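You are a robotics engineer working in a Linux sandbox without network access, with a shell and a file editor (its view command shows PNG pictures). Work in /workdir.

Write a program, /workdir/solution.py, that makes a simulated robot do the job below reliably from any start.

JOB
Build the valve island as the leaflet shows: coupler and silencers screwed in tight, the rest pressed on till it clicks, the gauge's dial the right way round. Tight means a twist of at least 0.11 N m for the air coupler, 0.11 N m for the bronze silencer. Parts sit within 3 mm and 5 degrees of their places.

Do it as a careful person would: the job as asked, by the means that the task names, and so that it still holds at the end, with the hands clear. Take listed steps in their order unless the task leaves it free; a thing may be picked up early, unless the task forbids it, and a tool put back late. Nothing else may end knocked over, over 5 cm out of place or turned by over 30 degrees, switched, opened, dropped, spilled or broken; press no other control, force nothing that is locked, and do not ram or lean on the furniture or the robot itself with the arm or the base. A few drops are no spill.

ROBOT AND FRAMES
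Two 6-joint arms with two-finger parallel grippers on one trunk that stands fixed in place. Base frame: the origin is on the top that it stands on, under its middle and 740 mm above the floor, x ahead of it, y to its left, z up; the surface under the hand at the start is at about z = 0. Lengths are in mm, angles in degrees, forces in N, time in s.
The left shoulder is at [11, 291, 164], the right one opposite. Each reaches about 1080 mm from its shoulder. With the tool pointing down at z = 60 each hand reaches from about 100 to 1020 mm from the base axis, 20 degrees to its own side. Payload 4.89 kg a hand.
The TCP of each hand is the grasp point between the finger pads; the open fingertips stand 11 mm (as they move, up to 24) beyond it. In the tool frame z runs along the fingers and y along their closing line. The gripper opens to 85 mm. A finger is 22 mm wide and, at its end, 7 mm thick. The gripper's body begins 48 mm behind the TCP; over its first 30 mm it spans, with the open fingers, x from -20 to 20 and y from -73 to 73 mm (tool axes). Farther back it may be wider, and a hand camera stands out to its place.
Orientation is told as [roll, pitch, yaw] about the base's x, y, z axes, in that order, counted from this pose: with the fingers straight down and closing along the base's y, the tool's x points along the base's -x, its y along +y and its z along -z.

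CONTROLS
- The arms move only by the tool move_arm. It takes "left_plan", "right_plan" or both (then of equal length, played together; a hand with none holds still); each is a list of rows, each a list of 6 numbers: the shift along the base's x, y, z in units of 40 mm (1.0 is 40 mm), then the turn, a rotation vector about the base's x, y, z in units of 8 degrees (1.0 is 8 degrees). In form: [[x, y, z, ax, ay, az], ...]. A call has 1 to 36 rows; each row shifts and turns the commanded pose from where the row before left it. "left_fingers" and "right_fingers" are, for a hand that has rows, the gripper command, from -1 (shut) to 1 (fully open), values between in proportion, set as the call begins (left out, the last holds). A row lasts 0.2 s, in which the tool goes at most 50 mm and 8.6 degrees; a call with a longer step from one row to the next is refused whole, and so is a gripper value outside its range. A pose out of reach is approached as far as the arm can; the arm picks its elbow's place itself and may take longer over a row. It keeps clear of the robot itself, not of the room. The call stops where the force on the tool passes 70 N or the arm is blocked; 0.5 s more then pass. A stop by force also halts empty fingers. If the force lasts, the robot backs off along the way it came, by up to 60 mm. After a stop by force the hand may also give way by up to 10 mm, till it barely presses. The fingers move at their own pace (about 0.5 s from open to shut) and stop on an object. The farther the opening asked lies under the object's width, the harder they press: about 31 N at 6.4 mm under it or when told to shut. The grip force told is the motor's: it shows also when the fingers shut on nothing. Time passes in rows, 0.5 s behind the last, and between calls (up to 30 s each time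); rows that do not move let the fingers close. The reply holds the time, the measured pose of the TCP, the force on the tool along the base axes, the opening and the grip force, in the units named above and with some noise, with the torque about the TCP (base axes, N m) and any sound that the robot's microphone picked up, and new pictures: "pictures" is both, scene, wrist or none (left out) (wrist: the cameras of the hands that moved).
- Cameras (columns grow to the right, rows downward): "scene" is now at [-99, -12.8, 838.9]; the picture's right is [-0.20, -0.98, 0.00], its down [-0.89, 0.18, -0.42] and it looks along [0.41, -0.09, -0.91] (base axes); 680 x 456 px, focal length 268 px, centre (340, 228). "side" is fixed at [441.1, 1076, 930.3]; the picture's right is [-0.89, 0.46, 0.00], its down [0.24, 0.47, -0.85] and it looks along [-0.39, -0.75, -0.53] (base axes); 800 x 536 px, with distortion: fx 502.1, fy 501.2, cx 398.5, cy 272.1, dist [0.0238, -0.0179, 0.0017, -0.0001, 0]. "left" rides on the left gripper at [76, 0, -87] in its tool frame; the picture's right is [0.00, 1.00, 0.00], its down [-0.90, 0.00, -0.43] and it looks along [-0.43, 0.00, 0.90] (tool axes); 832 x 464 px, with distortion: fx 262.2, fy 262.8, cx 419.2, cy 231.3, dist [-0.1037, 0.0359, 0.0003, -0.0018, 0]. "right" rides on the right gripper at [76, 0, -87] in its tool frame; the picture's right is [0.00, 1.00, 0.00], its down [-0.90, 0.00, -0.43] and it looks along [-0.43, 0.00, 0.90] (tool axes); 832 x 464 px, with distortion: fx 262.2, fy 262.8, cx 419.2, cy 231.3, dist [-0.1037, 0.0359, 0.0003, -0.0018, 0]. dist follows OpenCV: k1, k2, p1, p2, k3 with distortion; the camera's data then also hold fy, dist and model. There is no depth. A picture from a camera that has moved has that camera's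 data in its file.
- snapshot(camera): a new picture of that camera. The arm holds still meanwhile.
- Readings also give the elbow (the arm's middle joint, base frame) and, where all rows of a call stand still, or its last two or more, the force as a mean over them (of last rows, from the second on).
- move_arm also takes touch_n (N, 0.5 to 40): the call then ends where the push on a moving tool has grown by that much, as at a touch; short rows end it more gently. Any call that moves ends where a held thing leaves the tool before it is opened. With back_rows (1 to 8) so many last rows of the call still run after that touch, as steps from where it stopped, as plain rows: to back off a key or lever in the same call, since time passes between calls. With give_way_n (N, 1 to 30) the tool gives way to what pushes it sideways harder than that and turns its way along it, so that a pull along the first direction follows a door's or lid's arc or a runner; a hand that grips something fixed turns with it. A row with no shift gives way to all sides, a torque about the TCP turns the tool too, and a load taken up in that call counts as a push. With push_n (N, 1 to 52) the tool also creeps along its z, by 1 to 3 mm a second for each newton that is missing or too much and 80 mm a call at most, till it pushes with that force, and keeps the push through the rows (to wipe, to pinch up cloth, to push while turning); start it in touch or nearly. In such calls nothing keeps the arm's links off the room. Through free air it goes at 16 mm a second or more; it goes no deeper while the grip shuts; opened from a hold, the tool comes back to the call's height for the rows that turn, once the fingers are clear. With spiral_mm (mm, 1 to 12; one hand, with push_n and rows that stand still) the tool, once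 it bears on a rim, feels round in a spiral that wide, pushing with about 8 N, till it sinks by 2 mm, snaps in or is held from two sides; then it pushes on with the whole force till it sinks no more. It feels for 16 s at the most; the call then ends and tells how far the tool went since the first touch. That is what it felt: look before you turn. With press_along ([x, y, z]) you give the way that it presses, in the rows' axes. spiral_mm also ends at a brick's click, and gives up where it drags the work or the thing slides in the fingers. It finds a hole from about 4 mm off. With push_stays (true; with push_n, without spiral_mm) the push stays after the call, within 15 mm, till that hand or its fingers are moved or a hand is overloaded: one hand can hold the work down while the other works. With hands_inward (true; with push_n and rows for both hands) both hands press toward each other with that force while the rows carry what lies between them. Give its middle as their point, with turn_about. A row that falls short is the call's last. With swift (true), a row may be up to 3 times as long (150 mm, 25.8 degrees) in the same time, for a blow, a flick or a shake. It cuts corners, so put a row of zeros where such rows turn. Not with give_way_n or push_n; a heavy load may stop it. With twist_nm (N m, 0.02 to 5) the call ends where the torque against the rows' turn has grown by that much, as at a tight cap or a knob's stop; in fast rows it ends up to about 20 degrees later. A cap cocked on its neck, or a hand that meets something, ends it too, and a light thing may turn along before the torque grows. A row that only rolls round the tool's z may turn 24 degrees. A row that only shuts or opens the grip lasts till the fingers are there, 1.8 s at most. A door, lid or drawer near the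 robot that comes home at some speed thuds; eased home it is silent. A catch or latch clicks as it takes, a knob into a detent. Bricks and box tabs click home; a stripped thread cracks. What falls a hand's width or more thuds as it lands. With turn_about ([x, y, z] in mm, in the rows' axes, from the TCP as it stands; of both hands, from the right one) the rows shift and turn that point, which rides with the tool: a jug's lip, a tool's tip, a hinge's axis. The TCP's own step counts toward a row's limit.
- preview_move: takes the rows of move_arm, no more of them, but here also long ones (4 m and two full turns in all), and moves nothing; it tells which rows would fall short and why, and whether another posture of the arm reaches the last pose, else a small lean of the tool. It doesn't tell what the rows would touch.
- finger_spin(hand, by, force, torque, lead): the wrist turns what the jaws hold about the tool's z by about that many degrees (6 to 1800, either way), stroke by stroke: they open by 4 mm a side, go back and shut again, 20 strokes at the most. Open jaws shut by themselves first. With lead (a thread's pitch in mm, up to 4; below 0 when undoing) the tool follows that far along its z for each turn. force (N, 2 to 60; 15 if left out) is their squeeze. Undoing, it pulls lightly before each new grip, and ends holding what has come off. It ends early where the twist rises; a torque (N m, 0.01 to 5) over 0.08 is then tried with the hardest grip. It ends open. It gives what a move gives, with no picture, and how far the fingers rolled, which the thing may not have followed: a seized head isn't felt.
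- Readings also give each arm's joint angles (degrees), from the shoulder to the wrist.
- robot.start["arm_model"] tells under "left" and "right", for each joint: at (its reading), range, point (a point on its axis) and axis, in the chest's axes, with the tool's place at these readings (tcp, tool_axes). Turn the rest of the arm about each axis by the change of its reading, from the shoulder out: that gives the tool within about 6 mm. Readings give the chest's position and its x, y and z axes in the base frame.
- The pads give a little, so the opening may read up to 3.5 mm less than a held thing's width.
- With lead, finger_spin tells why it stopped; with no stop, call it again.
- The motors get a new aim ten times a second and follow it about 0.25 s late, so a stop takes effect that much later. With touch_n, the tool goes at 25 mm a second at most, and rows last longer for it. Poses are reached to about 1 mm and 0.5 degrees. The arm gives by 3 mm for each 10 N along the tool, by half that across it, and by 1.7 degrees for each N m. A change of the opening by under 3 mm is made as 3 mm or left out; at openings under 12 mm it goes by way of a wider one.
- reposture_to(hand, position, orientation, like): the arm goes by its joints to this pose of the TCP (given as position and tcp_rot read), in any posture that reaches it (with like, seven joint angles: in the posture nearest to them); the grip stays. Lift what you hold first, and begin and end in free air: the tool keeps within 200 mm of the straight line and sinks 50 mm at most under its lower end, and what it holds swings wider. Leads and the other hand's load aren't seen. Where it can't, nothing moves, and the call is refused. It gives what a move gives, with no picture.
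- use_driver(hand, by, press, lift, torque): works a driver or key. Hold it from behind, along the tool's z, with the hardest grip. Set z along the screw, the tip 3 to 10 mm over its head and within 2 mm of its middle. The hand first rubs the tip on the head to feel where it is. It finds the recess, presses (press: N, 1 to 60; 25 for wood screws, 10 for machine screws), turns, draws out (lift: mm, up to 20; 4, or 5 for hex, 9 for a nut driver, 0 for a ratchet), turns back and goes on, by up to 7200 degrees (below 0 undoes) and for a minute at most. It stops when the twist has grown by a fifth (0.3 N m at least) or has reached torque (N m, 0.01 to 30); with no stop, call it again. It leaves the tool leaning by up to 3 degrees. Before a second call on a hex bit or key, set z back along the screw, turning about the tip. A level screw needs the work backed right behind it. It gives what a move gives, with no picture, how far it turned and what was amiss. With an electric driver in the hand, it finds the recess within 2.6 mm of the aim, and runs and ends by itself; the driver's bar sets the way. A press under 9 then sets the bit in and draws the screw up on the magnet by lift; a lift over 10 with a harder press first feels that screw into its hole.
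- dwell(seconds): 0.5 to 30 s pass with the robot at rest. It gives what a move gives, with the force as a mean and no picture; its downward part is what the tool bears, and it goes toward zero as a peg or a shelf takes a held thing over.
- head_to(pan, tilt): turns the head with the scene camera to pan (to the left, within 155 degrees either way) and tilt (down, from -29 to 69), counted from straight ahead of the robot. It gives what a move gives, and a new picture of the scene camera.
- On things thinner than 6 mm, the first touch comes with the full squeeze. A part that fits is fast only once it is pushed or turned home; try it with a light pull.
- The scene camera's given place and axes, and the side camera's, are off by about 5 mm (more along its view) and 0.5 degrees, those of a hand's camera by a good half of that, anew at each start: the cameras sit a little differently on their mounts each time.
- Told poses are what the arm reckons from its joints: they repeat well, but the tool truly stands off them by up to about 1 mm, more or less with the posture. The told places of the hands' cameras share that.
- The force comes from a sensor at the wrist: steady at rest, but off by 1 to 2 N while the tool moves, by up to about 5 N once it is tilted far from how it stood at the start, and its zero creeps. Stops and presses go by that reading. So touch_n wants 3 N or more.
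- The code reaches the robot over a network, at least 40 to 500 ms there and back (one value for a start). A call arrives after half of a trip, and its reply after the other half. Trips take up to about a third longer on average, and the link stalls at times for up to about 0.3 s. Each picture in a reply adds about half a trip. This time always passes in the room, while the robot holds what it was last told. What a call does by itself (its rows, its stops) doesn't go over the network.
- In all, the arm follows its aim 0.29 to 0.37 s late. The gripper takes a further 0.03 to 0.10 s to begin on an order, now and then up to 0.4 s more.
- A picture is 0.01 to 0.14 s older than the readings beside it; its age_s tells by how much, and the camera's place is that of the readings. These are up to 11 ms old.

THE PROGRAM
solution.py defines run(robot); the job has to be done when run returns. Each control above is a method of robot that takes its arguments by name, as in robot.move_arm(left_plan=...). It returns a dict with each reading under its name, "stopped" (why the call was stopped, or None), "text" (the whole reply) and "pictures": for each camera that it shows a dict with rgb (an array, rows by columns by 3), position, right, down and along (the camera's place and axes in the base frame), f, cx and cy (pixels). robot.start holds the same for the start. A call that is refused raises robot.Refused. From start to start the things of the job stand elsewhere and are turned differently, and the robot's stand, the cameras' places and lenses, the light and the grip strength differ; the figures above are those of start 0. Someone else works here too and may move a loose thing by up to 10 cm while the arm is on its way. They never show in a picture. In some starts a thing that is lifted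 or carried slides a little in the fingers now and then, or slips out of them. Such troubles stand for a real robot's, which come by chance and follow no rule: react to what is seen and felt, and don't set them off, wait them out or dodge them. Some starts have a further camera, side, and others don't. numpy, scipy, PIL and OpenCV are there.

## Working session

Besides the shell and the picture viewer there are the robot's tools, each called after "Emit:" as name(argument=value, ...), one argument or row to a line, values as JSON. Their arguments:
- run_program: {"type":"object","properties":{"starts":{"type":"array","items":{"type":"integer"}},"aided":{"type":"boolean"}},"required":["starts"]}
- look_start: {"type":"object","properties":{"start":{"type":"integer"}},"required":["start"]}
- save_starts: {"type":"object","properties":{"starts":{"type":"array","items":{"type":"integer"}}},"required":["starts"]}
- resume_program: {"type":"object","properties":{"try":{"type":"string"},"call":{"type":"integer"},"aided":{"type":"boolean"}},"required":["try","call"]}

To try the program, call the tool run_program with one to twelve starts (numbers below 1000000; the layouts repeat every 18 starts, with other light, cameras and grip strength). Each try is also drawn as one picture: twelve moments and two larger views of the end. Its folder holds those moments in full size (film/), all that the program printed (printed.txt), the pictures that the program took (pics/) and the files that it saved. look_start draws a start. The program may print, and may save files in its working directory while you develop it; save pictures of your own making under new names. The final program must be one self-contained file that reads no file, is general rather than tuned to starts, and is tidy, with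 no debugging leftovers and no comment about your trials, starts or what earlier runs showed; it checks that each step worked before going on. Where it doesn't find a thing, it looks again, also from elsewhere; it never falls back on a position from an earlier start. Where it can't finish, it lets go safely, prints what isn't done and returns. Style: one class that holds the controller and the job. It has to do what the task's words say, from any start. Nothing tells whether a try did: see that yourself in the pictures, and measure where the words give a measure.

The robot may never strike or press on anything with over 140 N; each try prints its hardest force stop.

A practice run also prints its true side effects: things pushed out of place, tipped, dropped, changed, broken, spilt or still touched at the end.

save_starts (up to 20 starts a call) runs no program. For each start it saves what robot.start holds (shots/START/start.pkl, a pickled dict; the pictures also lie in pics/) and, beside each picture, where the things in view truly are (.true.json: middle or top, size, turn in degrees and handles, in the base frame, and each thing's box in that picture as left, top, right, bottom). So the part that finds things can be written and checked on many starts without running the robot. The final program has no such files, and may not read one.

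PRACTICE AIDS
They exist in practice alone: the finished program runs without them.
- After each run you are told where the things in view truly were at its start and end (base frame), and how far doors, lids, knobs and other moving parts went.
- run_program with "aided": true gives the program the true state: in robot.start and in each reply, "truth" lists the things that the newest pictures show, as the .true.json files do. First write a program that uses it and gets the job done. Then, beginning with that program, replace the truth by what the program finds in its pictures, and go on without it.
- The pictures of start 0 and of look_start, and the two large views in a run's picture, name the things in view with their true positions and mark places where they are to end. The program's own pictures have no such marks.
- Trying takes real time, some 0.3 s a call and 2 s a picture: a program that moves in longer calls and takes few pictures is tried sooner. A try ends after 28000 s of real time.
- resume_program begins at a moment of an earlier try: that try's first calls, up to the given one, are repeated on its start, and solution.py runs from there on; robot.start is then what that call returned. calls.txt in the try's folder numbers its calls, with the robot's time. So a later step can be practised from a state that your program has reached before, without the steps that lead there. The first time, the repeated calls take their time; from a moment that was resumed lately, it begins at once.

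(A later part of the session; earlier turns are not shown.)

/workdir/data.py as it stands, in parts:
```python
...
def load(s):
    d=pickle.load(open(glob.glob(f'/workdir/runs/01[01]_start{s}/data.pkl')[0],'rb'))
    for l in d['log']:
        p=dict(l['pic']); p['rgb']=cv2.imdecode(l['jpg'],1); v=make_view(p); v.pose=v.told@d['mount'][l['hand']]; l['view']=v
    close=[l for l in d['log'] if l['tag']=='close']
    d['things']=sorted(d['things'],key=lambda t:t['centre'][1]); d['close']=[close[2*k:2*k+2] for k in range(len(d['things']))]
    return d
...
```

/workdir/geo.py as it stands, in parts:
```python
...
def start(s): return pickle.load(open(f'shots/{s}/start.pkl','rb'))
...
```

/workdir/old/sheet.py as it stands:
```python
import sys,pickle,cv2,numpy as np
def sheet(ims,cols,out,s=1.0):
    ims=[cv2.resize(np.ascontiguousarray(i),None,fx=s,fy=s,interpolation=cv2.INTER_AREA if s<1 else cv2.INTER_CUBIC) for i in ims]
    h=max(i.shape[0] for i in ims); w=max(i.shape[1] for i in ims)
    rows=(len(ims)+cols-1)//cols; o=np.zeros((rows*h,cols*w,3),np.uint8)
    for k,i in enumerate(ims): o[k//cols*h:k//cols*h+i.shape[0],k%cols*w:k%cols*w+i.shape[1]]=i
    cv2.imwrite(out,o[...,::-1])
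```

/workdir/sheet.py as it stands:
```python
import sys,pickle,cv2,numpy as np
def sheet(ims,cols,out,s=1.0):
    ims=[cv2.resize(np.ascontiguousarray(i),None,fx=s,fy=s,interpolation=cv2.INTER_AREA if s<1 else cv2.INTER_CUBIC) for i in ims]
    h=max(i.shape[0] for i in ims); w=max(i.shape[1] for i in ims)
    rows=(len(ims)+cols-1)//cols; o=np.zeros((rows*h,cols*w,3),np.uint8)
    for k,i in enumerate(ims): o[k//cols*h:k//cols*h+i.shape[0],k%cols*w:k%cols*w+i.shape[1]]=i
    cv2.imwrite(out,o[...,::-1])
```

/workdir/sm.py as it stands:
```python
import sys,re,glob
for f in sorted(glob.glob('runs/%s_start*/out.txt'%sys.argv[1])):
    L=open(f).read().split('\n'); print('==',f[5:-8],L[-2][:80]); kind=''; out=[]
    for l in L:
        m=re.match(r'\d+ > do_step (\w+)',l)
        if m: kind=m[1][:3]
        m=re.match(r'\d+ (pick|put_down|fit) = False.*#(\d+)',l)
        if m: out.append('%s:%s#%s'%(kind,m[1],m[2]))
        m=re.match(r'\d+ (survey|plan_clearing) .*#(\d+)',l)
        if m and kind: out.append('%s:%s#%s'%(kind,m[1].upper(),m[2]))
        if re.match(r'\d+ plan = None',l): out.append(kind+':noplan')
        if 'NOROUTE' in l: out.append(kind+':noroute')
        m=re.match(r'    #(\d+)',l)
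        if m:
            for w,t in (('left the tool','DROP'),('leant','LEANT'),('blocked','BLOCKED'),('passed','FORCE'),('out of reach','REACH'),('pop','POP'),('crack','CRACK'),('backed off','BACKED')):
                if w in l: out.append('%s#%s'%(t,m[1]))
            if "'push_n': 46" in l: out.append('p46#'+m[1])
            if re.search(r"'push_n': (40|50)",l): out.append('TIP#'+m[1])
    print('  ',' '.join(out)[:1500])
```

Emit:
run_program(
  starts=[72,20,21,22,25,26,27,28],
  aided=true,
)

```text
start 72: the program ran to its end; ended at 1515 s after 501 calls; force stops 0; side effects: none; picture: runs/019_start72/film.png
truly, at the start (base frame, mm): air coupler middle [323.0, -284.0, 11.0], turned -114.0 degrees; bronze silencer middle [362.0, -370.0, 34.0], turned 90.0 degrees; bronze silencer middle [416.0, -442.0, 10.0], turned -100.0 degrees; orange solenoid valve middle [470.0, 284.0, 12.0], turned 149.0 degrees; blue solenoid valve middle [173.0, 204.0, 12.0], turned -28.0 degrees; green solenoid valve middle [199.0, 305.0, 12.0], turned -121.0 degrees; blue solenoid valve middle [297.0, 220.0, 12.0], turned 127.0 degrees; green solenoid valve middle [436.0, 116.0, 12.0], turned 88.0 degrees; push-in fitting middle [452.0, -46.0, 8.0], turned -101.0 degrees; push-in fitting middle [424.0, -262.0, 8.0], turned -7.0 degrees; push-in fitting middle [480.0, -349.0, 8.0], turned 180.0 degrees; push-in fitting middle [159.0, -204.0, 8.0], turned -142.0 degrees; push-in fitting middle [349.0, -507.0, 8.0], turned 113.0 degrees; pressure gauge middle [300.0, -417.0, 28.0], turned -90.0 degrees; leaflet middle [618.0, -62.0, 133.0], turned -89.0 degrees
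truly, at the end (base frame, mm): air coupler middle [276.0, 58.0, 53.0], turned 109.0 degrees; bronze silencer middle [278.0, -238.0, 50.0], turned 120.0 degrees; bronze silencer middle [344.0, -238.0, 50.0], turned -8.0 degrees; orange solenoid valve middle [330.0, 10.0, 62.0], turned -90.0 degrees; blue solenoid valve middle [330.0, -141.0, 62.0], turned -90.0 degrees; green solenoid valve middle [330.0, -190.0, 62.0], turned -90.0 degrees; blue solenoid valve middle [330.0, -40.0, 62.0], turned -90.0 degrees; green solenoid valve middle [330.0, -90.0, 62.0], turned -90.0 degrees; push-in fitting middle [270.0, -40.0, 42.0], turned -67.0 degrees; push-in fitting middle [270.0, 10.0, 42.0], turned -46.0 degrees; push-in fitting middle [270.0, -140.0, 42.0], turned -70.0 degrees; push-in fitting middle [270.0, -90.0, 42.0], turned 47.0 degrees; push-in fitting middle [270.0, -190.0, 42.0], turned 112.0 degrees; pressure gauge middle [344.0, 58.0, 44.0], turned -89.0 degrees

start 20: the program ran to its end; ended at 1473 s after 523 calls; force stops 0; side effects: none; picture: runs/019_start20/film.png
truly, at the start (base frame, mm): air coupler middle [427.0, -223.0, 11.0], turned 17.0 degrees; bronze silencer middle [362.0, -270.0, 34.0], turned 90.0 degrees; bronze silencer middle [323.0, -368.0, 10.0], turned -137.0 degrees; orange solenoid valve middle [379.0, 362.0, 12.0], turned 179.0 degrees; blue solenoid valve middle [134.0, 194.0, 12.0], turned -29.0 degrees; green solenoid valve middle [180.0, 303.0, 12.0], turned 124.0 degrees; blue solenoid valve middle [376.0, 230.0, 12.0], turned 71.0 degrees; green solenoid valve middle [483.0, 320.0, 12.0], turned -109.0 degrees; push-in fitting middle [268.0, -184.0, 10.0], turned -177.0 degrees; push-in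 fitting middle [204.0, 15.0, 8.0], turned -9.0 degrees; push-in fitting middle [444.0, -57.0, 8.0], turned 86.0 degrees; push-in fitting middle [217.0, 67.0, 8.0], turned -29.0 degrees; push-in fitting middle [436.0, -300.0, 8.0], turned 147.0 degrees; pressure gauge middle [254.0, -423.0, 19.0], turned -49.0 degrees; leaflet middle [610.0, 2.0, 133.0], turned -88.0 degrees; burnt punch middle [280.0, 505.0, 35.0], turned 90.0 degrees
truly, at the end (base frame, mm): air coupler middle [276.0, 158.0, 53.0], turned 98.0 degrees; bronze silencer middle [278.0, -138.0, 50.0], turned 134.0 degrees; bronze silencer middle [344.0, -138.0, 50.0], turned 60.0 degrees; orange solenoid valve middle [330.0, 110.0, 62.0], turned -90.0 degrees; blue solenoid valve middle [330.0, -40.0, 62.0], turned -90.0 degrees; green solenoid valve middle [330.0, 10.0, 62.0], turned -90.0 degrees; blue solenoid valve middle [330.0, 60.0, 62.0], turned -90.0 degrees; green solenoid valve middle [330.0, -90.0, 62.0], turned -89.0 degrees; push-in fitting middle [270.0, -40.0, 42.0], turned -102.0 degrees; push-in fitting middle [270.0, 10.0, 42.0], turned 163.0 degrees; push-in fitting middle [270.0, 110.0, 42.0], turned 20.0 degrees; push-in fitting middle [270.0, 60.0, 42.0], turned -84.0 degrees; push-in fitting middle [270.0, -90.0, 42.0], turned -155.0 degrees; pressure gauge middle [344.0, 158.0, 44.0], turned -90.0 degrees

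start 21: the program ran to its end; ended at 1557 s after 516 calls; force stops 0; side effects: none; picture: runs/019_start21/film.png
truly, at the start (base frame, mm): air coupler middle [436.0, -250.0, 11.0], turned 53.0 degrees; bronze silencer middle [440.0, -289.0, 10.0], turned 164.0 degrees; bronze silencer middle [399.0, -376.0, 10.0], turned 33.0 degrees; orange solenoid valve middle [430.0, 314.0, 12.0], turned -115.0 degrees; blue solenoid valve middle [177.0, 243.0, 12.0], turned -64.0 degrees; green solenoid valve middle [239.0, 373.0, 12.0], turned -51.0 degrees; blue solenoid valve middle [431.0, 231.0, 12.0], turned -98.0 degrees; green solenoid valve middle [563.0, 318.0, 12.0], turned -95.0 degrees; push-in fitting middle [166.0, -315.0, 8.0], turned -82.0 degrees; push-in fitting middle [171.0, -3.0, 8.0], turned -106.0 degrees; push-in fitting middle [116.0, -114.0, 8.0], turned 93.0 degrees; push-in fitting middle [418.0, -82.0, 8.0], turned 144.0 degrees; push-in fitting middle [195.0, -48.0, 8.0], turned -8.0 degrees; pressure gauge middle [326.0, -403.0, 19.0], turned -4.0 degrees; leaflet middle [604.0, -33.0, 133.0], turned -96.0 degrees
truly, at the end (base frame, mm): air coupler middle [276.0, 158.0, 53.0], turned -89.0 degrees; bronze silencer middle [278.0, -138.0, 50.0], turned -180.0 degrees; bronze silencer middle [344.0, -138.0, 50.0], turned 166.0 degrees; orange solenoid valve middle [330.0, 110.0, 62.0], turned -90.0 degrees; blue solenoid valve middle [330.0, -40.0, 62.0], turned -90.0 degrees; green solenoid valve middle [330.0, 9.0, 62.0], turned -91.0 degrees; blue solenoid valve middle [330.0, 60.0, 62.0], turned -90.0 degrees; green solenoid valve middle [330.0, -90.0, 62.0], turned -90.0 degrees; push-in fitting middle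 [270.0, -90.0, 42.0], turned 11.0 degrees; push-in fitting middle [270.0, 60.0, 42.0], turned -133.0 degrees; push-in fitting middle [270.0, -40.0, 42.0], turned 57.0 degrees; push-in fitting middle [270.0, 110.0, 42.0], turned -110.0 degrees; push-in fitting middle [270.0, 10.0, 42.0], turned 155.0 degrees; pressure gauge middle [344.0, 158.0, 44.0], turned -90.0 degrees

start 22: the program ran to its end; ended at 1829 s after 592 calls; force stops 1, the hardest at 70 N; side effects: none; picture: runs/019_start22/film.png
truly, at the start (base frame, mm): air coupler middle [414.0, -291.0, 11.0], turned 163.0 degrees; bronze silencer middle [423.0, -342.0, 10.0], turned 59.0 degrees; bronze silencer middle [407.0, -418.0, 10.0], turned -177.0 degrees; orange solenoid valve middle [403.0, 350.0, 12.0], turned 141.0 degrees; blue solenoid valve middle [278.0, 189.0, 12.0], turned 149.0 degrees; green solenoid valve middle [178.0, 276.0, 12.0], turned -37.0 degrees; blue solenoid valve middle [448.0, 156.0, 12.0], turned -42.0 degrees; green solenoid valve middle [502.0, 267.0, 12.0], turned -104.0 degrees; push-in fitting middle [325.0, -274.0, 10.0], turned -51.0 degrees; push-in fitting middle [453.0, -204.0, 8.0], turned -4.0 degrees; push-in fitting middle [153.0, -56.0, 8.0], turned -62.0 degrees; push-in fitting middle [206.0, -169.0, 8.0], turned -18.0 degrees; pressure gauge middle [462.0, -441.0, 19.0], turned -95.0 degrees; leaflet middle [613.0, -60.0, 133.0], turned -92.0 degrees
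truly, at the end (base frame, mm): air coupler middle [276.0, 58.0, 53.0], turned -164.0 degrees; bronze silencer middle [278.0, -238.0, 50.0], turned -132.0 degrees; bronze silencer middle [344.0, -238.0, 50.0], turned -108.0 degrees; orange solenoid valve middle [330.0, 10.0, 62.0], turned -90.0 degrees; blue solenoid valve middle [330.0, -140.0, 62.0], turned -90.0 degrees; green solenoid valve middle [330.0, -190.0, 62.0], turned -90.0 degrees; blue solenoid valve middle [330.0, -40.0, 62.0], turned -90.0 degrees; green solenoid valve middle [330.0, -90.0, 62.0], turned -90.0 degrees; push-in fitting middle [270.0, 10.0, 42.0], turned -79.0 degrees; push-in fitting middle [270.0, -190.0, 42.0], turned -3.0 degrees; push-in fitting middle [270.0, -140.0, 42.0], turned -129.0 degrees; push-in fitting middle [270.0, -40.0, 42.0], turned -147.0 degrees; push-in fitting middle [270.0, -90.0, 42.0], turned -57.0 degrees; pressure gauge middle [344.0, 58.0, 44.0], turned -90.0 degrees

start 25: the program crashed; ended at 12 s after 4 calls; force stops 0; side effects: none; picture: runs/019_start25/film.png
truly, at the start (base frame, mm): air coupler middle [353.0, -424.0, 11.0], turned -120.0 degrees; bronze silencer middle [388.0, -520.0, 10.0], turned -35.0 degrees; bronze silencer middle [371.0, -590.0, 10.0], turned -163.0 degrees; orange solenoid valve middle [423.0, 153.0, 12.0], turned -158.0 degrees; blue solenoid valve middle [181.0, -19.0, 12.0], turned -58.0 degrees; green solenoid valve middle [241.0, 137.0, 12.0], turned -107.0 degrees; blue solenoid valve middle [380.0, -66.0, 12.0], turned -44.0 degrees; green solenoid valve middle [481.0, 12.0, 12.0], turned -159.0 degrees; push-in fitting middle [402.0, -316.0, 8.0], turned 3.0 degrees; push-in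 fitting middle [343.0, -510.0, 8.0], turned -94.0 degrees; push-in fitting middle [403.0, -216.0, 8.0], turned 46.0 degrees; pressure gauge middle [304.0, -661.0, 19.0], turned -8.0 degrees; leaflet middle [556.0, -288.0, 133.0], turned -87.0 degrees
truly, at the end (base frame, mm): air coupler middle [353.0, -424.0, 11.0], turned -120.0 degrees; bronze silencer middle [388.0, -520.0, 10.0], turned -35.0 degrees; bronze silencer middle [371.0, -590.0, 10.0], turned -163.0 degrees; orange solenoid valve middle [423.0, 153.0, 12.0], turned -158.0 degrees; blue solenoid valve middle [181.0, -19.0, 12.0], turned -58.0 degrees; green solenoid valve middle [241.0, 137.0, 12.0], turned -107.0 degrees; blue solenoid valve middle [380.0, -66.0, 12.0], turned -44.0 degrees; green solenoid valve middle [481.0, 12.0, 12.0], turned -159.0 degrees; push-in fitting middle [402.0, -316.0, 8.0], turned 3.0 degrees; push-in fitting middle [343.0, -510.0, 8.0], turned -94.0 degrees; push-in fitting middle [98.0, -615.0, 8.0], turned 101.0 degrees; push-in fitting middle [17.0, -282.0, 8.0], turned -40.0 degrees; push-in fitting middle [403.0, -216.0, 8.0], turned 46.0 degrees; pressure gauge middle [304.0, -661.0, 19.0], turned -8.0 degrees
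Traceback (most recent call last):
  File "solution.py", line 1670, in run
    b.build()
    ~~~~~~~^^
  File "solution.py", line 1593, in build
    self.assemble()
    ~~~~~~~~~~~~~^^
  File "solution.py", line 1580, in assemble
    if not (self.clear_the_view() and self.find_fixture()):
                                      ~~~~~~~~~~~~~~~~~^^
  File "solution.py", line 1641, in g
    r=f(*a,**k)
  File "solution.py", line 1126, in find_fixture
    first_pan = self.state["head pan, tilt"][0]
                ~~~~~~~~~~^^^^^^^^^^^^^^^^^^
KeyError: 'head pan, tilt'

start 26: the program crashed; ended at 13 s after 4 calls; force stops 0; side effects: none; picture: runs/019_start26/film.png
truly, at the start (base frame, mm): air coupler middle [437.0, -233.0, 11.0], turned 3.0 degrees; bronze silencer middle [414.0, -334.0, 10.0], turned -166.0 degrees; bronze silencer middle [428.0, -423.0, 10.0], turned 177.0 degrees; orange solenoid valve middle [427.0, 300.0, 12.0], turned -87.0 degrees; blue solenoid valve middle [100.0, 72.0, 12.0], turned 25.0 degrees; green solenoid valve middle [190.0, 269.0, 12.0], turned 58.0 degrees; blue solenoid valve middle [358.0, 174.0, 12.0], turned -105.0 degrees; green solenoid valve middle [541.0, 197.0, 12.0], turned -58.0 degrees; push-in fitting middle [425.0, -80.0, 8.0], turned -103.0 degrees; push-in fitting middle [401.0, -379.0, 8.0], turned 150.0 degrees; push-in fitting middle [502.0, -389.0, 8.0], turned -73.0 degrees; push-in fitting middle [441.0, -303.0, 8.0], turned 152.0 degrees; pressure gauge middle [300.0, -417.0, 28.0], turned -90.0 degrees; leaflet middle [582.0, -102.0, 133.0], turned -87.0 degrees
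truly, at the end (base frame, mm): air coupler middle [437.0, -233.0, 11.0], turned 3.0 degrees; bronze silencer middle [414.0, -334.0, 10.0], turned -166.0 degrees; bronze silencer middle [428.0, -423.0, 10.0], turned 177.0 degrees; orange solenoid valve middle [427.0, 300.0, 12.0], turned -87.0 degrees; blue solenoid valve middle [100.0, 72.0, 12.0], turned 25.0 degrees; green solenoid valve middle [190.0, 269.0, 12.0], turned 58.0 degrees; blue solenoid valve middle [358.0, 174.0, 12.0], turned -105.0 degrees; green solenoid valve middle [541.0, 197.0, 12.0], turned -58.0 degrees; push-in fitting middle [425.0, -80.0, 8.0], turned -103.0 degrees; push-in fitting middle [64.0, -166.0, 8.0], turned 163.0 degrees; push-in fitting middle [401.0, -379.0, 8.0], turned 150.0 degrees; push-in fitting middle [502.0, -389.0, 8.0], turned -73.0 degrees; push-in fitting middle [441.0, -303.0, 8.0], turned 152.0 degrees; pressure gauge middle [300.0, -417.0, 28.0], turned -90.0 degrees
Traceback (most recent call last):
  File "solution.py", line 1670, in run
    b.build()
    ~~~~~~~^^
  File "solution.py", line 1593, in build
    self.assemble()
    ~~~~~~~~~~~~~^^
  File "solution.py", line 1580, in assemble
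    if not (self.clear_the_view() and self.find_fixture()):
                                      ~~~~~~~~~~~~~~~~~^^
  File "solution.py", line 1641, in g
    r=f(*a,**k)
  File "solution.py", line 1126, in find_fixture
    first_pan = self.state["head pan, tilt"][0]
                ~~~~~~~~~~^^^^^^^^^^^^^^^^^^
KeyError: 'head pan, tilt'

start 27: the program ran to its end; ended at 1489 s after 523 calls; force stops 0; side effects: none; picture: runs/019_start27/film.png
truly, at the start (base frame, mm): air coupler middle [400.0, -116.0, 11.0], turned 39.0 degrees; bronze silencer middle [381.0, -184.0, 10.0], turned -70.0 degrees; bronze silencer middle [398.0, -285.0, 10.0], turned 175.0 degrees; orange solenoid valve middle [397.0, 385.0, 12.0], turned -50.0 degrees; blue solenoid valve middle [170.0, 189.0, 12.0], turned -49.0 degrees; green solenoid valve middle [54.0, 278.0, 12.0], turned -91.0 degrees; blue solenoid valve middle [254.0, 291.0, 26.0], turned -92.0 degrees; green solenoid valve middle [513.0, 249.0, 12.0], turned 6.0 degrees; push-in fitting middle [104.0, -167.0, 8.0], turned -122.0 degrees; push-in fitting middle [187.0, -105.0, 8.0], turned -164.0 degrees; push-in fitting middle [191.0, 1.0, 8.0], turned -158.0 degrees; push-in fitting middle [132.0, -316.0, 8.0], turned 43.0 degrees; push-in fitting middle [318.0, -403.0, 8.0], turned -28.0 degrees; pressure gauge middle [300.0, -317.0, 28.0], turned -90.0 degrees; leaflet middle [550.0, -62.0, 133.0], turned -88.0 degrees
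truly, at the end (base frame, mm): air coupler middle [276.0, 158.0, 53.0], turned -1.0 degrees; bronze silencer middle [278.0, -138.0, 50.0], turned 73.0 degrees; bronze silencer middle [344.0, -138.0, 50.0], turned -49.0 degrees; orange solenoid valve middle [330.0, 110.0, 62.0], turned -90.0 degrees; blue solenoid valve middle [330.0, -40.0, 62.0], turned -90.0 degrees; green solenoid valve middle [330.0, -90.0, 62.0], turned -89.0 degrees; blue solenoid valve middle [330.0, 60.0, 62.0], turned -90.0 degrees; green solenoid valve middle [330.0, 10.0, 62.0], turned -89.0 degrees; push-in fitting middle [270.0, 10.0, 42.0], turned -110.0 degrees; push-in fitting middle [270.0, 60.0, 42.0], turned -25.0 degrees; push-in fitting middle [270.0, 110.0, 42.0], turned -21.0 degrees; push-in fitting middle [270.0, -40.0, 42.0], turned 72.0 degrees; push-in fitting middle [270.0, -90.0, 42.0], turned -56.0 degrees; pressure gauge middle [344.0, 158.0, 44.0], turned -90.0 degrees

start 28: the program ran to its end; ended at 1607 s after 606 calls; force stops 0; side effects: none; picture: runs/019_start28/film.png
truly, at the start (base frame, mm): air coupler middle [464.0, -232.0, 11.0], turned -77.0 degrees; bronze silencer middle [425.0, -365.0, 10.0], turned -70.0 degrees; bronze silencer middle [420.0, -493.0, 10.0], turned 2.0 degrees; orange solenoid valve middle [381.0, 291.0, 12.0], turned -38.0 degrees; blue solenoid valve middle [176.0, -73.0, 12.0], turned -155.0 degrees; green solenoid valve middle [137.0, 114.0, 12.0], turned -104.0 degrees; blue solenoid valve middle [458.0, 108.0, 26.0], turned -74.0 degrees; green solenoid valve middle [333.0, 175.0, 12.0], turned 64.0 degrees; push-in fitting middle [427.0, -206.0, 8.0], turned 179.0 degrees; push-in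 fitting middle [139.0, -180.0, 8.0], turned -36.0 degrees; push-in fitting middle [444.0, -81.0, 8.0], turned -150.0 degrees; push-in fitting middle [236.0, -212.0, 11.0], turned 154.0 degrees; pressure gauge middle [334.0, -445.0, 19.0], turned 87.0 degrees; leaflet middle [620.0, -62.0, 133.0], turned -92.0 degrees
truly, at the end (base frame, mm): air coupler middle [276.0, 58.0, 53.0], turned -62.0 degrees; bronze silencer middle [278.0, -238.0, 50.0], turned 175.0 degrees; bronze silencer middle [344.0, -238.0, 50.0], turned 49.0 degrees; orange solenoid valve middle [330.0, 10.0, 62.0], turned -90.0 degrees; blue solenoid valve middle [330.0, -140.0, 62.0], turned -90.0 degrees; green solenoid valve middle [330.0, -191.0, 62.0], turned -90.0 degrees; blue solenoid valve middle [330.0, -40.0, 62.0], turned -90.0 degrees; green solenoid valve middle [330.0, -90.0, 62.0], turned -90.0 degrees; push-in fitting middle [270.0, -40.0, 42.0], turned -158.0 degrees; push-in fitting middle [270.0, -90.0, 42.0], turned -25.0 degrees; push-in fitting middle [270.0, -190.0, 42.0], turned 42.0 degrees; push-in fitting middle [270.0, 10.0, 42.0], turned -88.0 degrees; push-in fitting middle [270.0, -140.0, 42.0], turned -124.0 degrees; pressure gauge middle [344.0, 58.0, 44.0], turned -91.0 degrees
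```

Emit:
save_starts(
  starts=[25,26,19,23,24,29,30,31,32,33,34,35,37,38,39,40,41,42,43,44],
)

```text
shots/25: start.pkl, pics/000_scene.true.json, pics/000_right.true.json, pics/000_left.true.json, pics/000_side.true.json
shots/26: start.pkl, pics/000_scene.true.json, pics/000_right.true.json, pics/000_left.true.json, pics/000_side.true.json
shots/19: start.pkl, pics/000_scene.true.json, pics/000_right.true.json, pics/000_left.true.json, pics/000_side.true.json
shots/23: start.pkl, pics/000_scene.true.json, pics/000_right.true.json, pics/000_left.true.json, pics/000_side.true.json
shots/24: start.pkl, pics/000_scene.true.json, pics/000_right.true.json, pics/000_left.true.json, pics/000_side.true.json
shots/29: start.pkl, pics/000_scene.true.json, pics/000_right.true.json, pics/000_left.true.json, pics/000_side.true.json
shots/30: start.pkl, pics/000_scene.true.json, pics/000_right.true.json, pics/000_left.true.json, pics/000_side.true.json
shots/31: start.pkl, pics/000_scene.true.json, pics/000_right.true.json, pics/000_left.true.json, pics/000_side.true.json
shots/32: start.pkl, pics/000_scene.true.json, pics/000_right.true.json, pics/000_left.true.json, pics/000_side.true.json
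shots/33: start.pkl, pics/000_scene.true.json, pics/000_right.true.json, pics/000_left.true.json, pics/000_side.true.json
shots/34: start.pkl, pics/000_scene.true.json, pics/000_right.true.json, pics/000_left.true.json, pics/000_side.true.json
shots/35: start.pkl, pics/000_scene.true.json, pics/000_right.true.json, pics/000_left.true.json, pics/000_side.true.json
shots/37: start.pkl, pics/000_scene.true.json, pics/000_right.true.json, pics/000_left.true.json, pics/000_side.true.json
shots/38: start.pkl, pics/000_scene.true.json, pics/000_right.true.json, pics/000_left.true.json, pics/000_side.true.json
shots/39: start.pkl, pics/000_scene.true.json, pics/000_right.true.json, pics/000_left.true.json, pics/000_side.true.json
shots/40: start.pkl, pics/000_scene.true.json, pics/000_right.true.json, pics/000_left.true.json, pics/000_side.true.json
shots/41: start.pkl, pics/000_scene.true.json, pics/000_right.true.json, pics/000_left.true.json, pics/000_side.true.json
shots/42: start.pkl, pics/000_scene.true.json, pics/000_right.true.json, pics/000_left.true.json, pics/000_side.true.json
shots/43: start.pkl, pics/000_scene.true.json, pics/000_right.true.json, pics/000_left.true.json, pics/000_side.true.json
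shots/44: start.pkl, pics/000_scene.true.json, pics/000_right.true.json, pics/000_left.true.json, pics/000_side.true.json
```

```bash
cd /workdir; rm -rf runs/*/pics; python sm.py 019 | cut -c1-400; cat runs/019_start25/out.txt | cut -c1-400; python - <<'EOF'
import pickle,glob
from collections import defaultdict
K=defaultdict(list)
for s in sorted(int(f.split('/')[1]) for f in glob.glob('shots/*/start.pkl')):
    d=pickle.load(open(f'shots/{s}/start.pkl','rb')); K[(tuple(k for k in d if not k.startswith(('left_','right_'))),tuple(d['pictures']))].append(s)
for k,v in K.items(): print(k,v)
EOF
```

```text
== 019_start20 END 1473.3 cpu 130.541051636 fitted 14
   DROP#278 gre:put_down#278 p46#364 fit:put_down#375 fit:pick#389 p46#472
== 019_start21 END 1556.4 cpu 128.792134941 fitted 14
   DROP#204 blu:pick#204 DROP#396 fit:put_down#396
== 019_start22 END 1829.0 cpu 155.823866683 fitted 14
   FORCE#382 p46#383 TIP#389 p46#430 TIP#436 p46#476 TIP#482 p46#523 p46#566 TIP#572
== 019_start25 12 clear_the_view = True (cpu 0.0, #4)
   
== 019_start26 13 clear_the_view = True (cpu 0.0, #4)
   
== 019_start27 END 1489.2 cpu 126.630437161 fitted 14
   REACH#444 p46#502
== 019_start28 END 1607.2 cpu 169.743480773 fitted 14
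   DROP#189 ora:pick#189 DROP#201 ora:pick#201 DROP#213 ora:pick#213 DROP#457 fit:fit#457
== 019_start72 END 1515.2 cpu 119.420049976 fitted 14
   cou:fit#110
    #1 2 move r n4 d[ 0.   0.  89.2]  -> p[ 375.3 -482.   400.3] r[-0.1 -0.1  0.1] F[-0.2 -0.5 -0.6] g85.3  
    #2 3 move l n5 d[  0.   0. 111.]  -> p[474.1  -4.9 400. ] r[0.  0.  0.1] F[-0.1  0.5 -0.5] g85.3  
    #3 8 move r n17 d[-438.3  199.6  273.4]  -> p[ -61.9 -283.2  673.6] r[ 0.   0.2 84.7] F[ 0.  -0.1 -0.3] g85.3  
    #4 12 move l n18 d[-536.7  287.5  273.9]  -> p[-62.1 282.2 674. ] r[  0.   -0.1 -84.9] F[ 0.9 -0.7  0.2] g85.3  
12 clear_the_view = True (cpu 0.0, #4)
(('stopped', 'text', 'time_s', 'chest position', 'chest axes', 'head pan, tilt', 'pictures', 'arm_model'), ('scene', 'right', 'left', 'side')) [0, 1, 2, 3, 4, 5, 6, 7, 8, 9, 10, 11, 12, 13, 14, 15, 16, 17, 19, 24, 29, 30, 31, 33, 34, 35, 37, 39, 40, 41, 42, 43, 44]
(('stopped', 'text', 'time_s', 'chest position', 'chest axes', 'pictures', 'arm_model'), ('scene', 'right', 'left', 'side')) [23, 25, 26, 32, 38]
```

```bash
cd /workdir; python - <<'EOF'
import pickle,glob,numpy as np,cv2
from sheet import sheet
np.set_printoptions(suppress=True,precision=2)
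ims=[]
for s in (23,25,26,32,38,24):
    d=pickle.load(open(f'shots/{s}/start.pkl','rb'))
    for c in ('scene','side'):
        p=d['pictures'][c]; print(s,c,p['rgb'].shape,np.array(p['position']),np.array(p['along']),np.array(p['right']),p['f'],p.get('dist'),p.get('model'))
    ims.append(cv2.resize(d['pictures']['scene']['rgb'],(520,350),interpolation=cv2.INTER_AREA))
sheet(ims,3,'v/a.png')
print(pickle.load(open('shots/25/start.pkl','rb'))['text'][:1500])
for s in range(18,45):
    try: d=pickle.load(open(f'shots/{s}/start.pkl','rb'))
    except: continue
    print(s,[(c,p['rgb'].shape[:2],round(p['f'])) for c,p in d['pictures'].items() if c!='left'],d.get('head pan, tilt'),np.array(d['pictures']['scene']['position']).round())
EOF
```

```text
23 scene (456, 680, 3) [ 375.5  839.8 1561.4] [-0.37 -0.53 -0.76] [-0.82  0.58  0.  ] 289.9 None None
23 side (536, 800, 3) [ -847.4 -2891.5  1562.2] [-0.21  0.82 -0.53] [0.97 0.24 0.  ] 405.7 [ 0.02 -0.02  0.   -0.    0.  ] radial
25 scene (456, 680, 3) [-1060.3 -3260.2  1485.9] [-0.18  0.85 -0.5 ] [0.98 0.2  0.  ] 361.8 None None
25 side (536, 800, 3) [  -91.  -3116.4   918.1] [-0.46  0.83 -0.32] [0.87 0.49 0.  ] 365.4 [ 0.02 -0.02  0.   -0.    0.  ] radial
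26 scene (456, 680, 3) [ 402.7  714.3 1600.1] [-0.39 -0.51 -0.77] [-0.79  0.61  0.  ] 288.3 None None
26 side (536, 800, 3) [ -819.8 -3009.7  1601. ] [-0.22  0.81 -0.54] [0.96 0.26 0.  ] 417.7 [ 0.02 -0.02  0.   -0.    0.  ] radial
32 scene (456, 680, 3) [ -827.7 -3038.5  1518.1] [-0.21  0.84 -0.51] [0.97 0.24 0.  ] 345.7 None None
32 side (536, 800, 3) [  166.1 -3312.2   644.7] [-0.46  0.87 -0.18] [0.88 0.47 0.  ] 446.3 [ 0.02 -0.02  0.   -0.    0.  ] radial
38 scene (456, 680, 3) [ 505.9 1096.8  764.9] [-0.43 -0.77 -0.47] [-0.88  0.48  0.  ] 484.3 None None
38 side (536, 800, 3) [ -979.6 -2975.6  1509.2] [-0.17  0.84 -0.51] [0.98 0.2  0.  ] 412.3 [ 0.02 -0.02  0.   -0.    0.  ] radial
24 scene (456, 680, 3) [-99.9  -8.2 837.5] [ 0.4  -0.05 -0.91] [-0.13 -0.99  0.  ] 325.0 None None
24 side (536, 800, 3) [  557.5 -2100.5  1508.8] [-0.57  0.58 -0.58] [0.72 0.7  0.  ] 411.2 [ 0.02 -0.02  0.   -0.    0.  ] radial
time_s: 0.0
left_position: [474.6, -5.1, 289.0]
left_tcp_rot: [0.0, 0.0, 0.0]
left_wrist_force: [0.0, 0.0, 0.0]
left_wrist_torque: [0.0, 0.0, 0.0]
left_finger_gap: 85.3
left_grip_force: 0.0
left_joint angles: [32.7, 12.2, 0.0, 84.9, 97.1, 90.0, 32.7]
left_elbow: [130.9, 366.1, 580.0]
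right_position: [376.0, -482.3, 310.8]
right_tcp_rot: [0.0, 0.0, 0.1]
right_wrist_force: [0.0, 0.0, 0.0]
right_wrist_torque: [0.0, 0.0, 0.0]
right_finger_gap: 85.3
right_grip_force: 0.0
right_joint angles: [-35.8, -28.0, 0.0, 116.0, 88.1, 90.0, -35.9]
right_elbow: [-98.0, -298.0, 538.7]
chest position: [-0.1, -0.1, 164.0]
chest axes: [[1.0, 0.0004, 0.0], [-0.0004, 1.0, 0.0], [0.0, 0.0, 1.0]]
19 [('scene', (456, 680), 337), ('right', (464, 832), 262), ('side', (536, 800), 422)] [0.8, 64.4] [-97.   1. 839.]
23 [('scene', (456, 680), 290), ('right', (464, 832), 262), ('side', (536, 800), 406)] None [ 376.  840. 1561.]
24 [('scene', (456, 680), 325), ('right', (464, 832), 262), ('side', (536, 800), 411)] [-7.7, 66.2] [-100.   -8.  838.]
25 [('scene', (456, 680), 362), ('right', (464, 832), 262), ('side', (536, 800), 365)] None [-1060. -3260.  1486.]
26 [('scene', (456, 680), 288), ('right', (464, 832), 262), ('side', (536, 800), 418)] None [ 403.  714. 1600.]
29 [('scene', (456, 680), 258), ('right', (464, 832), 262), ('side', (536, 800), 415)] [-36.3, 61.2] [-106.  -40.  843.]
30 [('scene', (456, 680), 343), ('right', (464, 832), 262), ('side', (536, 800), 356)] [-40.6, 59.2] [-107.  -45.  846.]
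31 [('scene', (456, 680), 301), ('right', (464, 832), 262), ('side', (536, 800), 379)] [2.0, 65.2] [-98.   2. 838.]
32 [('scene', (456, 680), 346), ('right', (464, 832), 262), ('side', (536, 800), 446)] None [ -828. -3038.  1518.]
33 [('scene', (456, 680), 332), ('right', (464, 832), 262), ('side', (536, 800), 457)] [-8.6, 65.0] [-98.  -9. 839.]
34 [('scene', (456, 680), 349), ('right', (464, 832), 262), ('side', (536, 800), 362)] [-3.5, 66.3] [-100.   -4.  837.]
35 [('scene', (456, 680), 340), ('right', (464, 832), 262), ('side', (536, 800), 421)] [-18.4, 65.4] [-101.  -19.  838.]
37 [('scene', (456, 680), 280), ('right', (464, 832), 262), ('side', (536, 800), 488)] [-4.5, 66.0] [-98.  -5. 834.]
38 [('scene', (456, 680), 484), ('right', (464, 832), 262), ('side', (536, 800), 412)] None [ 506. 1097.  765.]
39 [('scene', (456, 680), 259), ('right', (464, 832), 262), ('side', (536, 800), 362)] [-5.2, 64.6] [-98.  -6. 839.]
40 [('scene', (456, 680), 332), ('right', (464, 832), 262), ('side', (536, 800), 489)] [-0.7, 63.5] [-96.  -1. 840.]
41 [('scene', (456, 680), 351), ('right', (464, 832), 262), ('side', (536, 800), 361)] [2.1, 62.4] [-95.   2. 842.]
42 [('scene', (456, 680), 321), ('right', (464, 832), 262), ('side', (536, 800), 360)] [-9.0, 65.8] [-100.  -10.  838.]
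43 [('scene', (456, 680), 334), ('right', (464, 832), 262), ('side', (536, 800), 361)] [-21.4, 65.2] [-102.  -23.  838.]
44 [('scene', (456, 680), 296), ('right', (464, 832), 262), ('side', (536, 800), 490)] [2.3, 65.5] [-98.   2. 838.]
```

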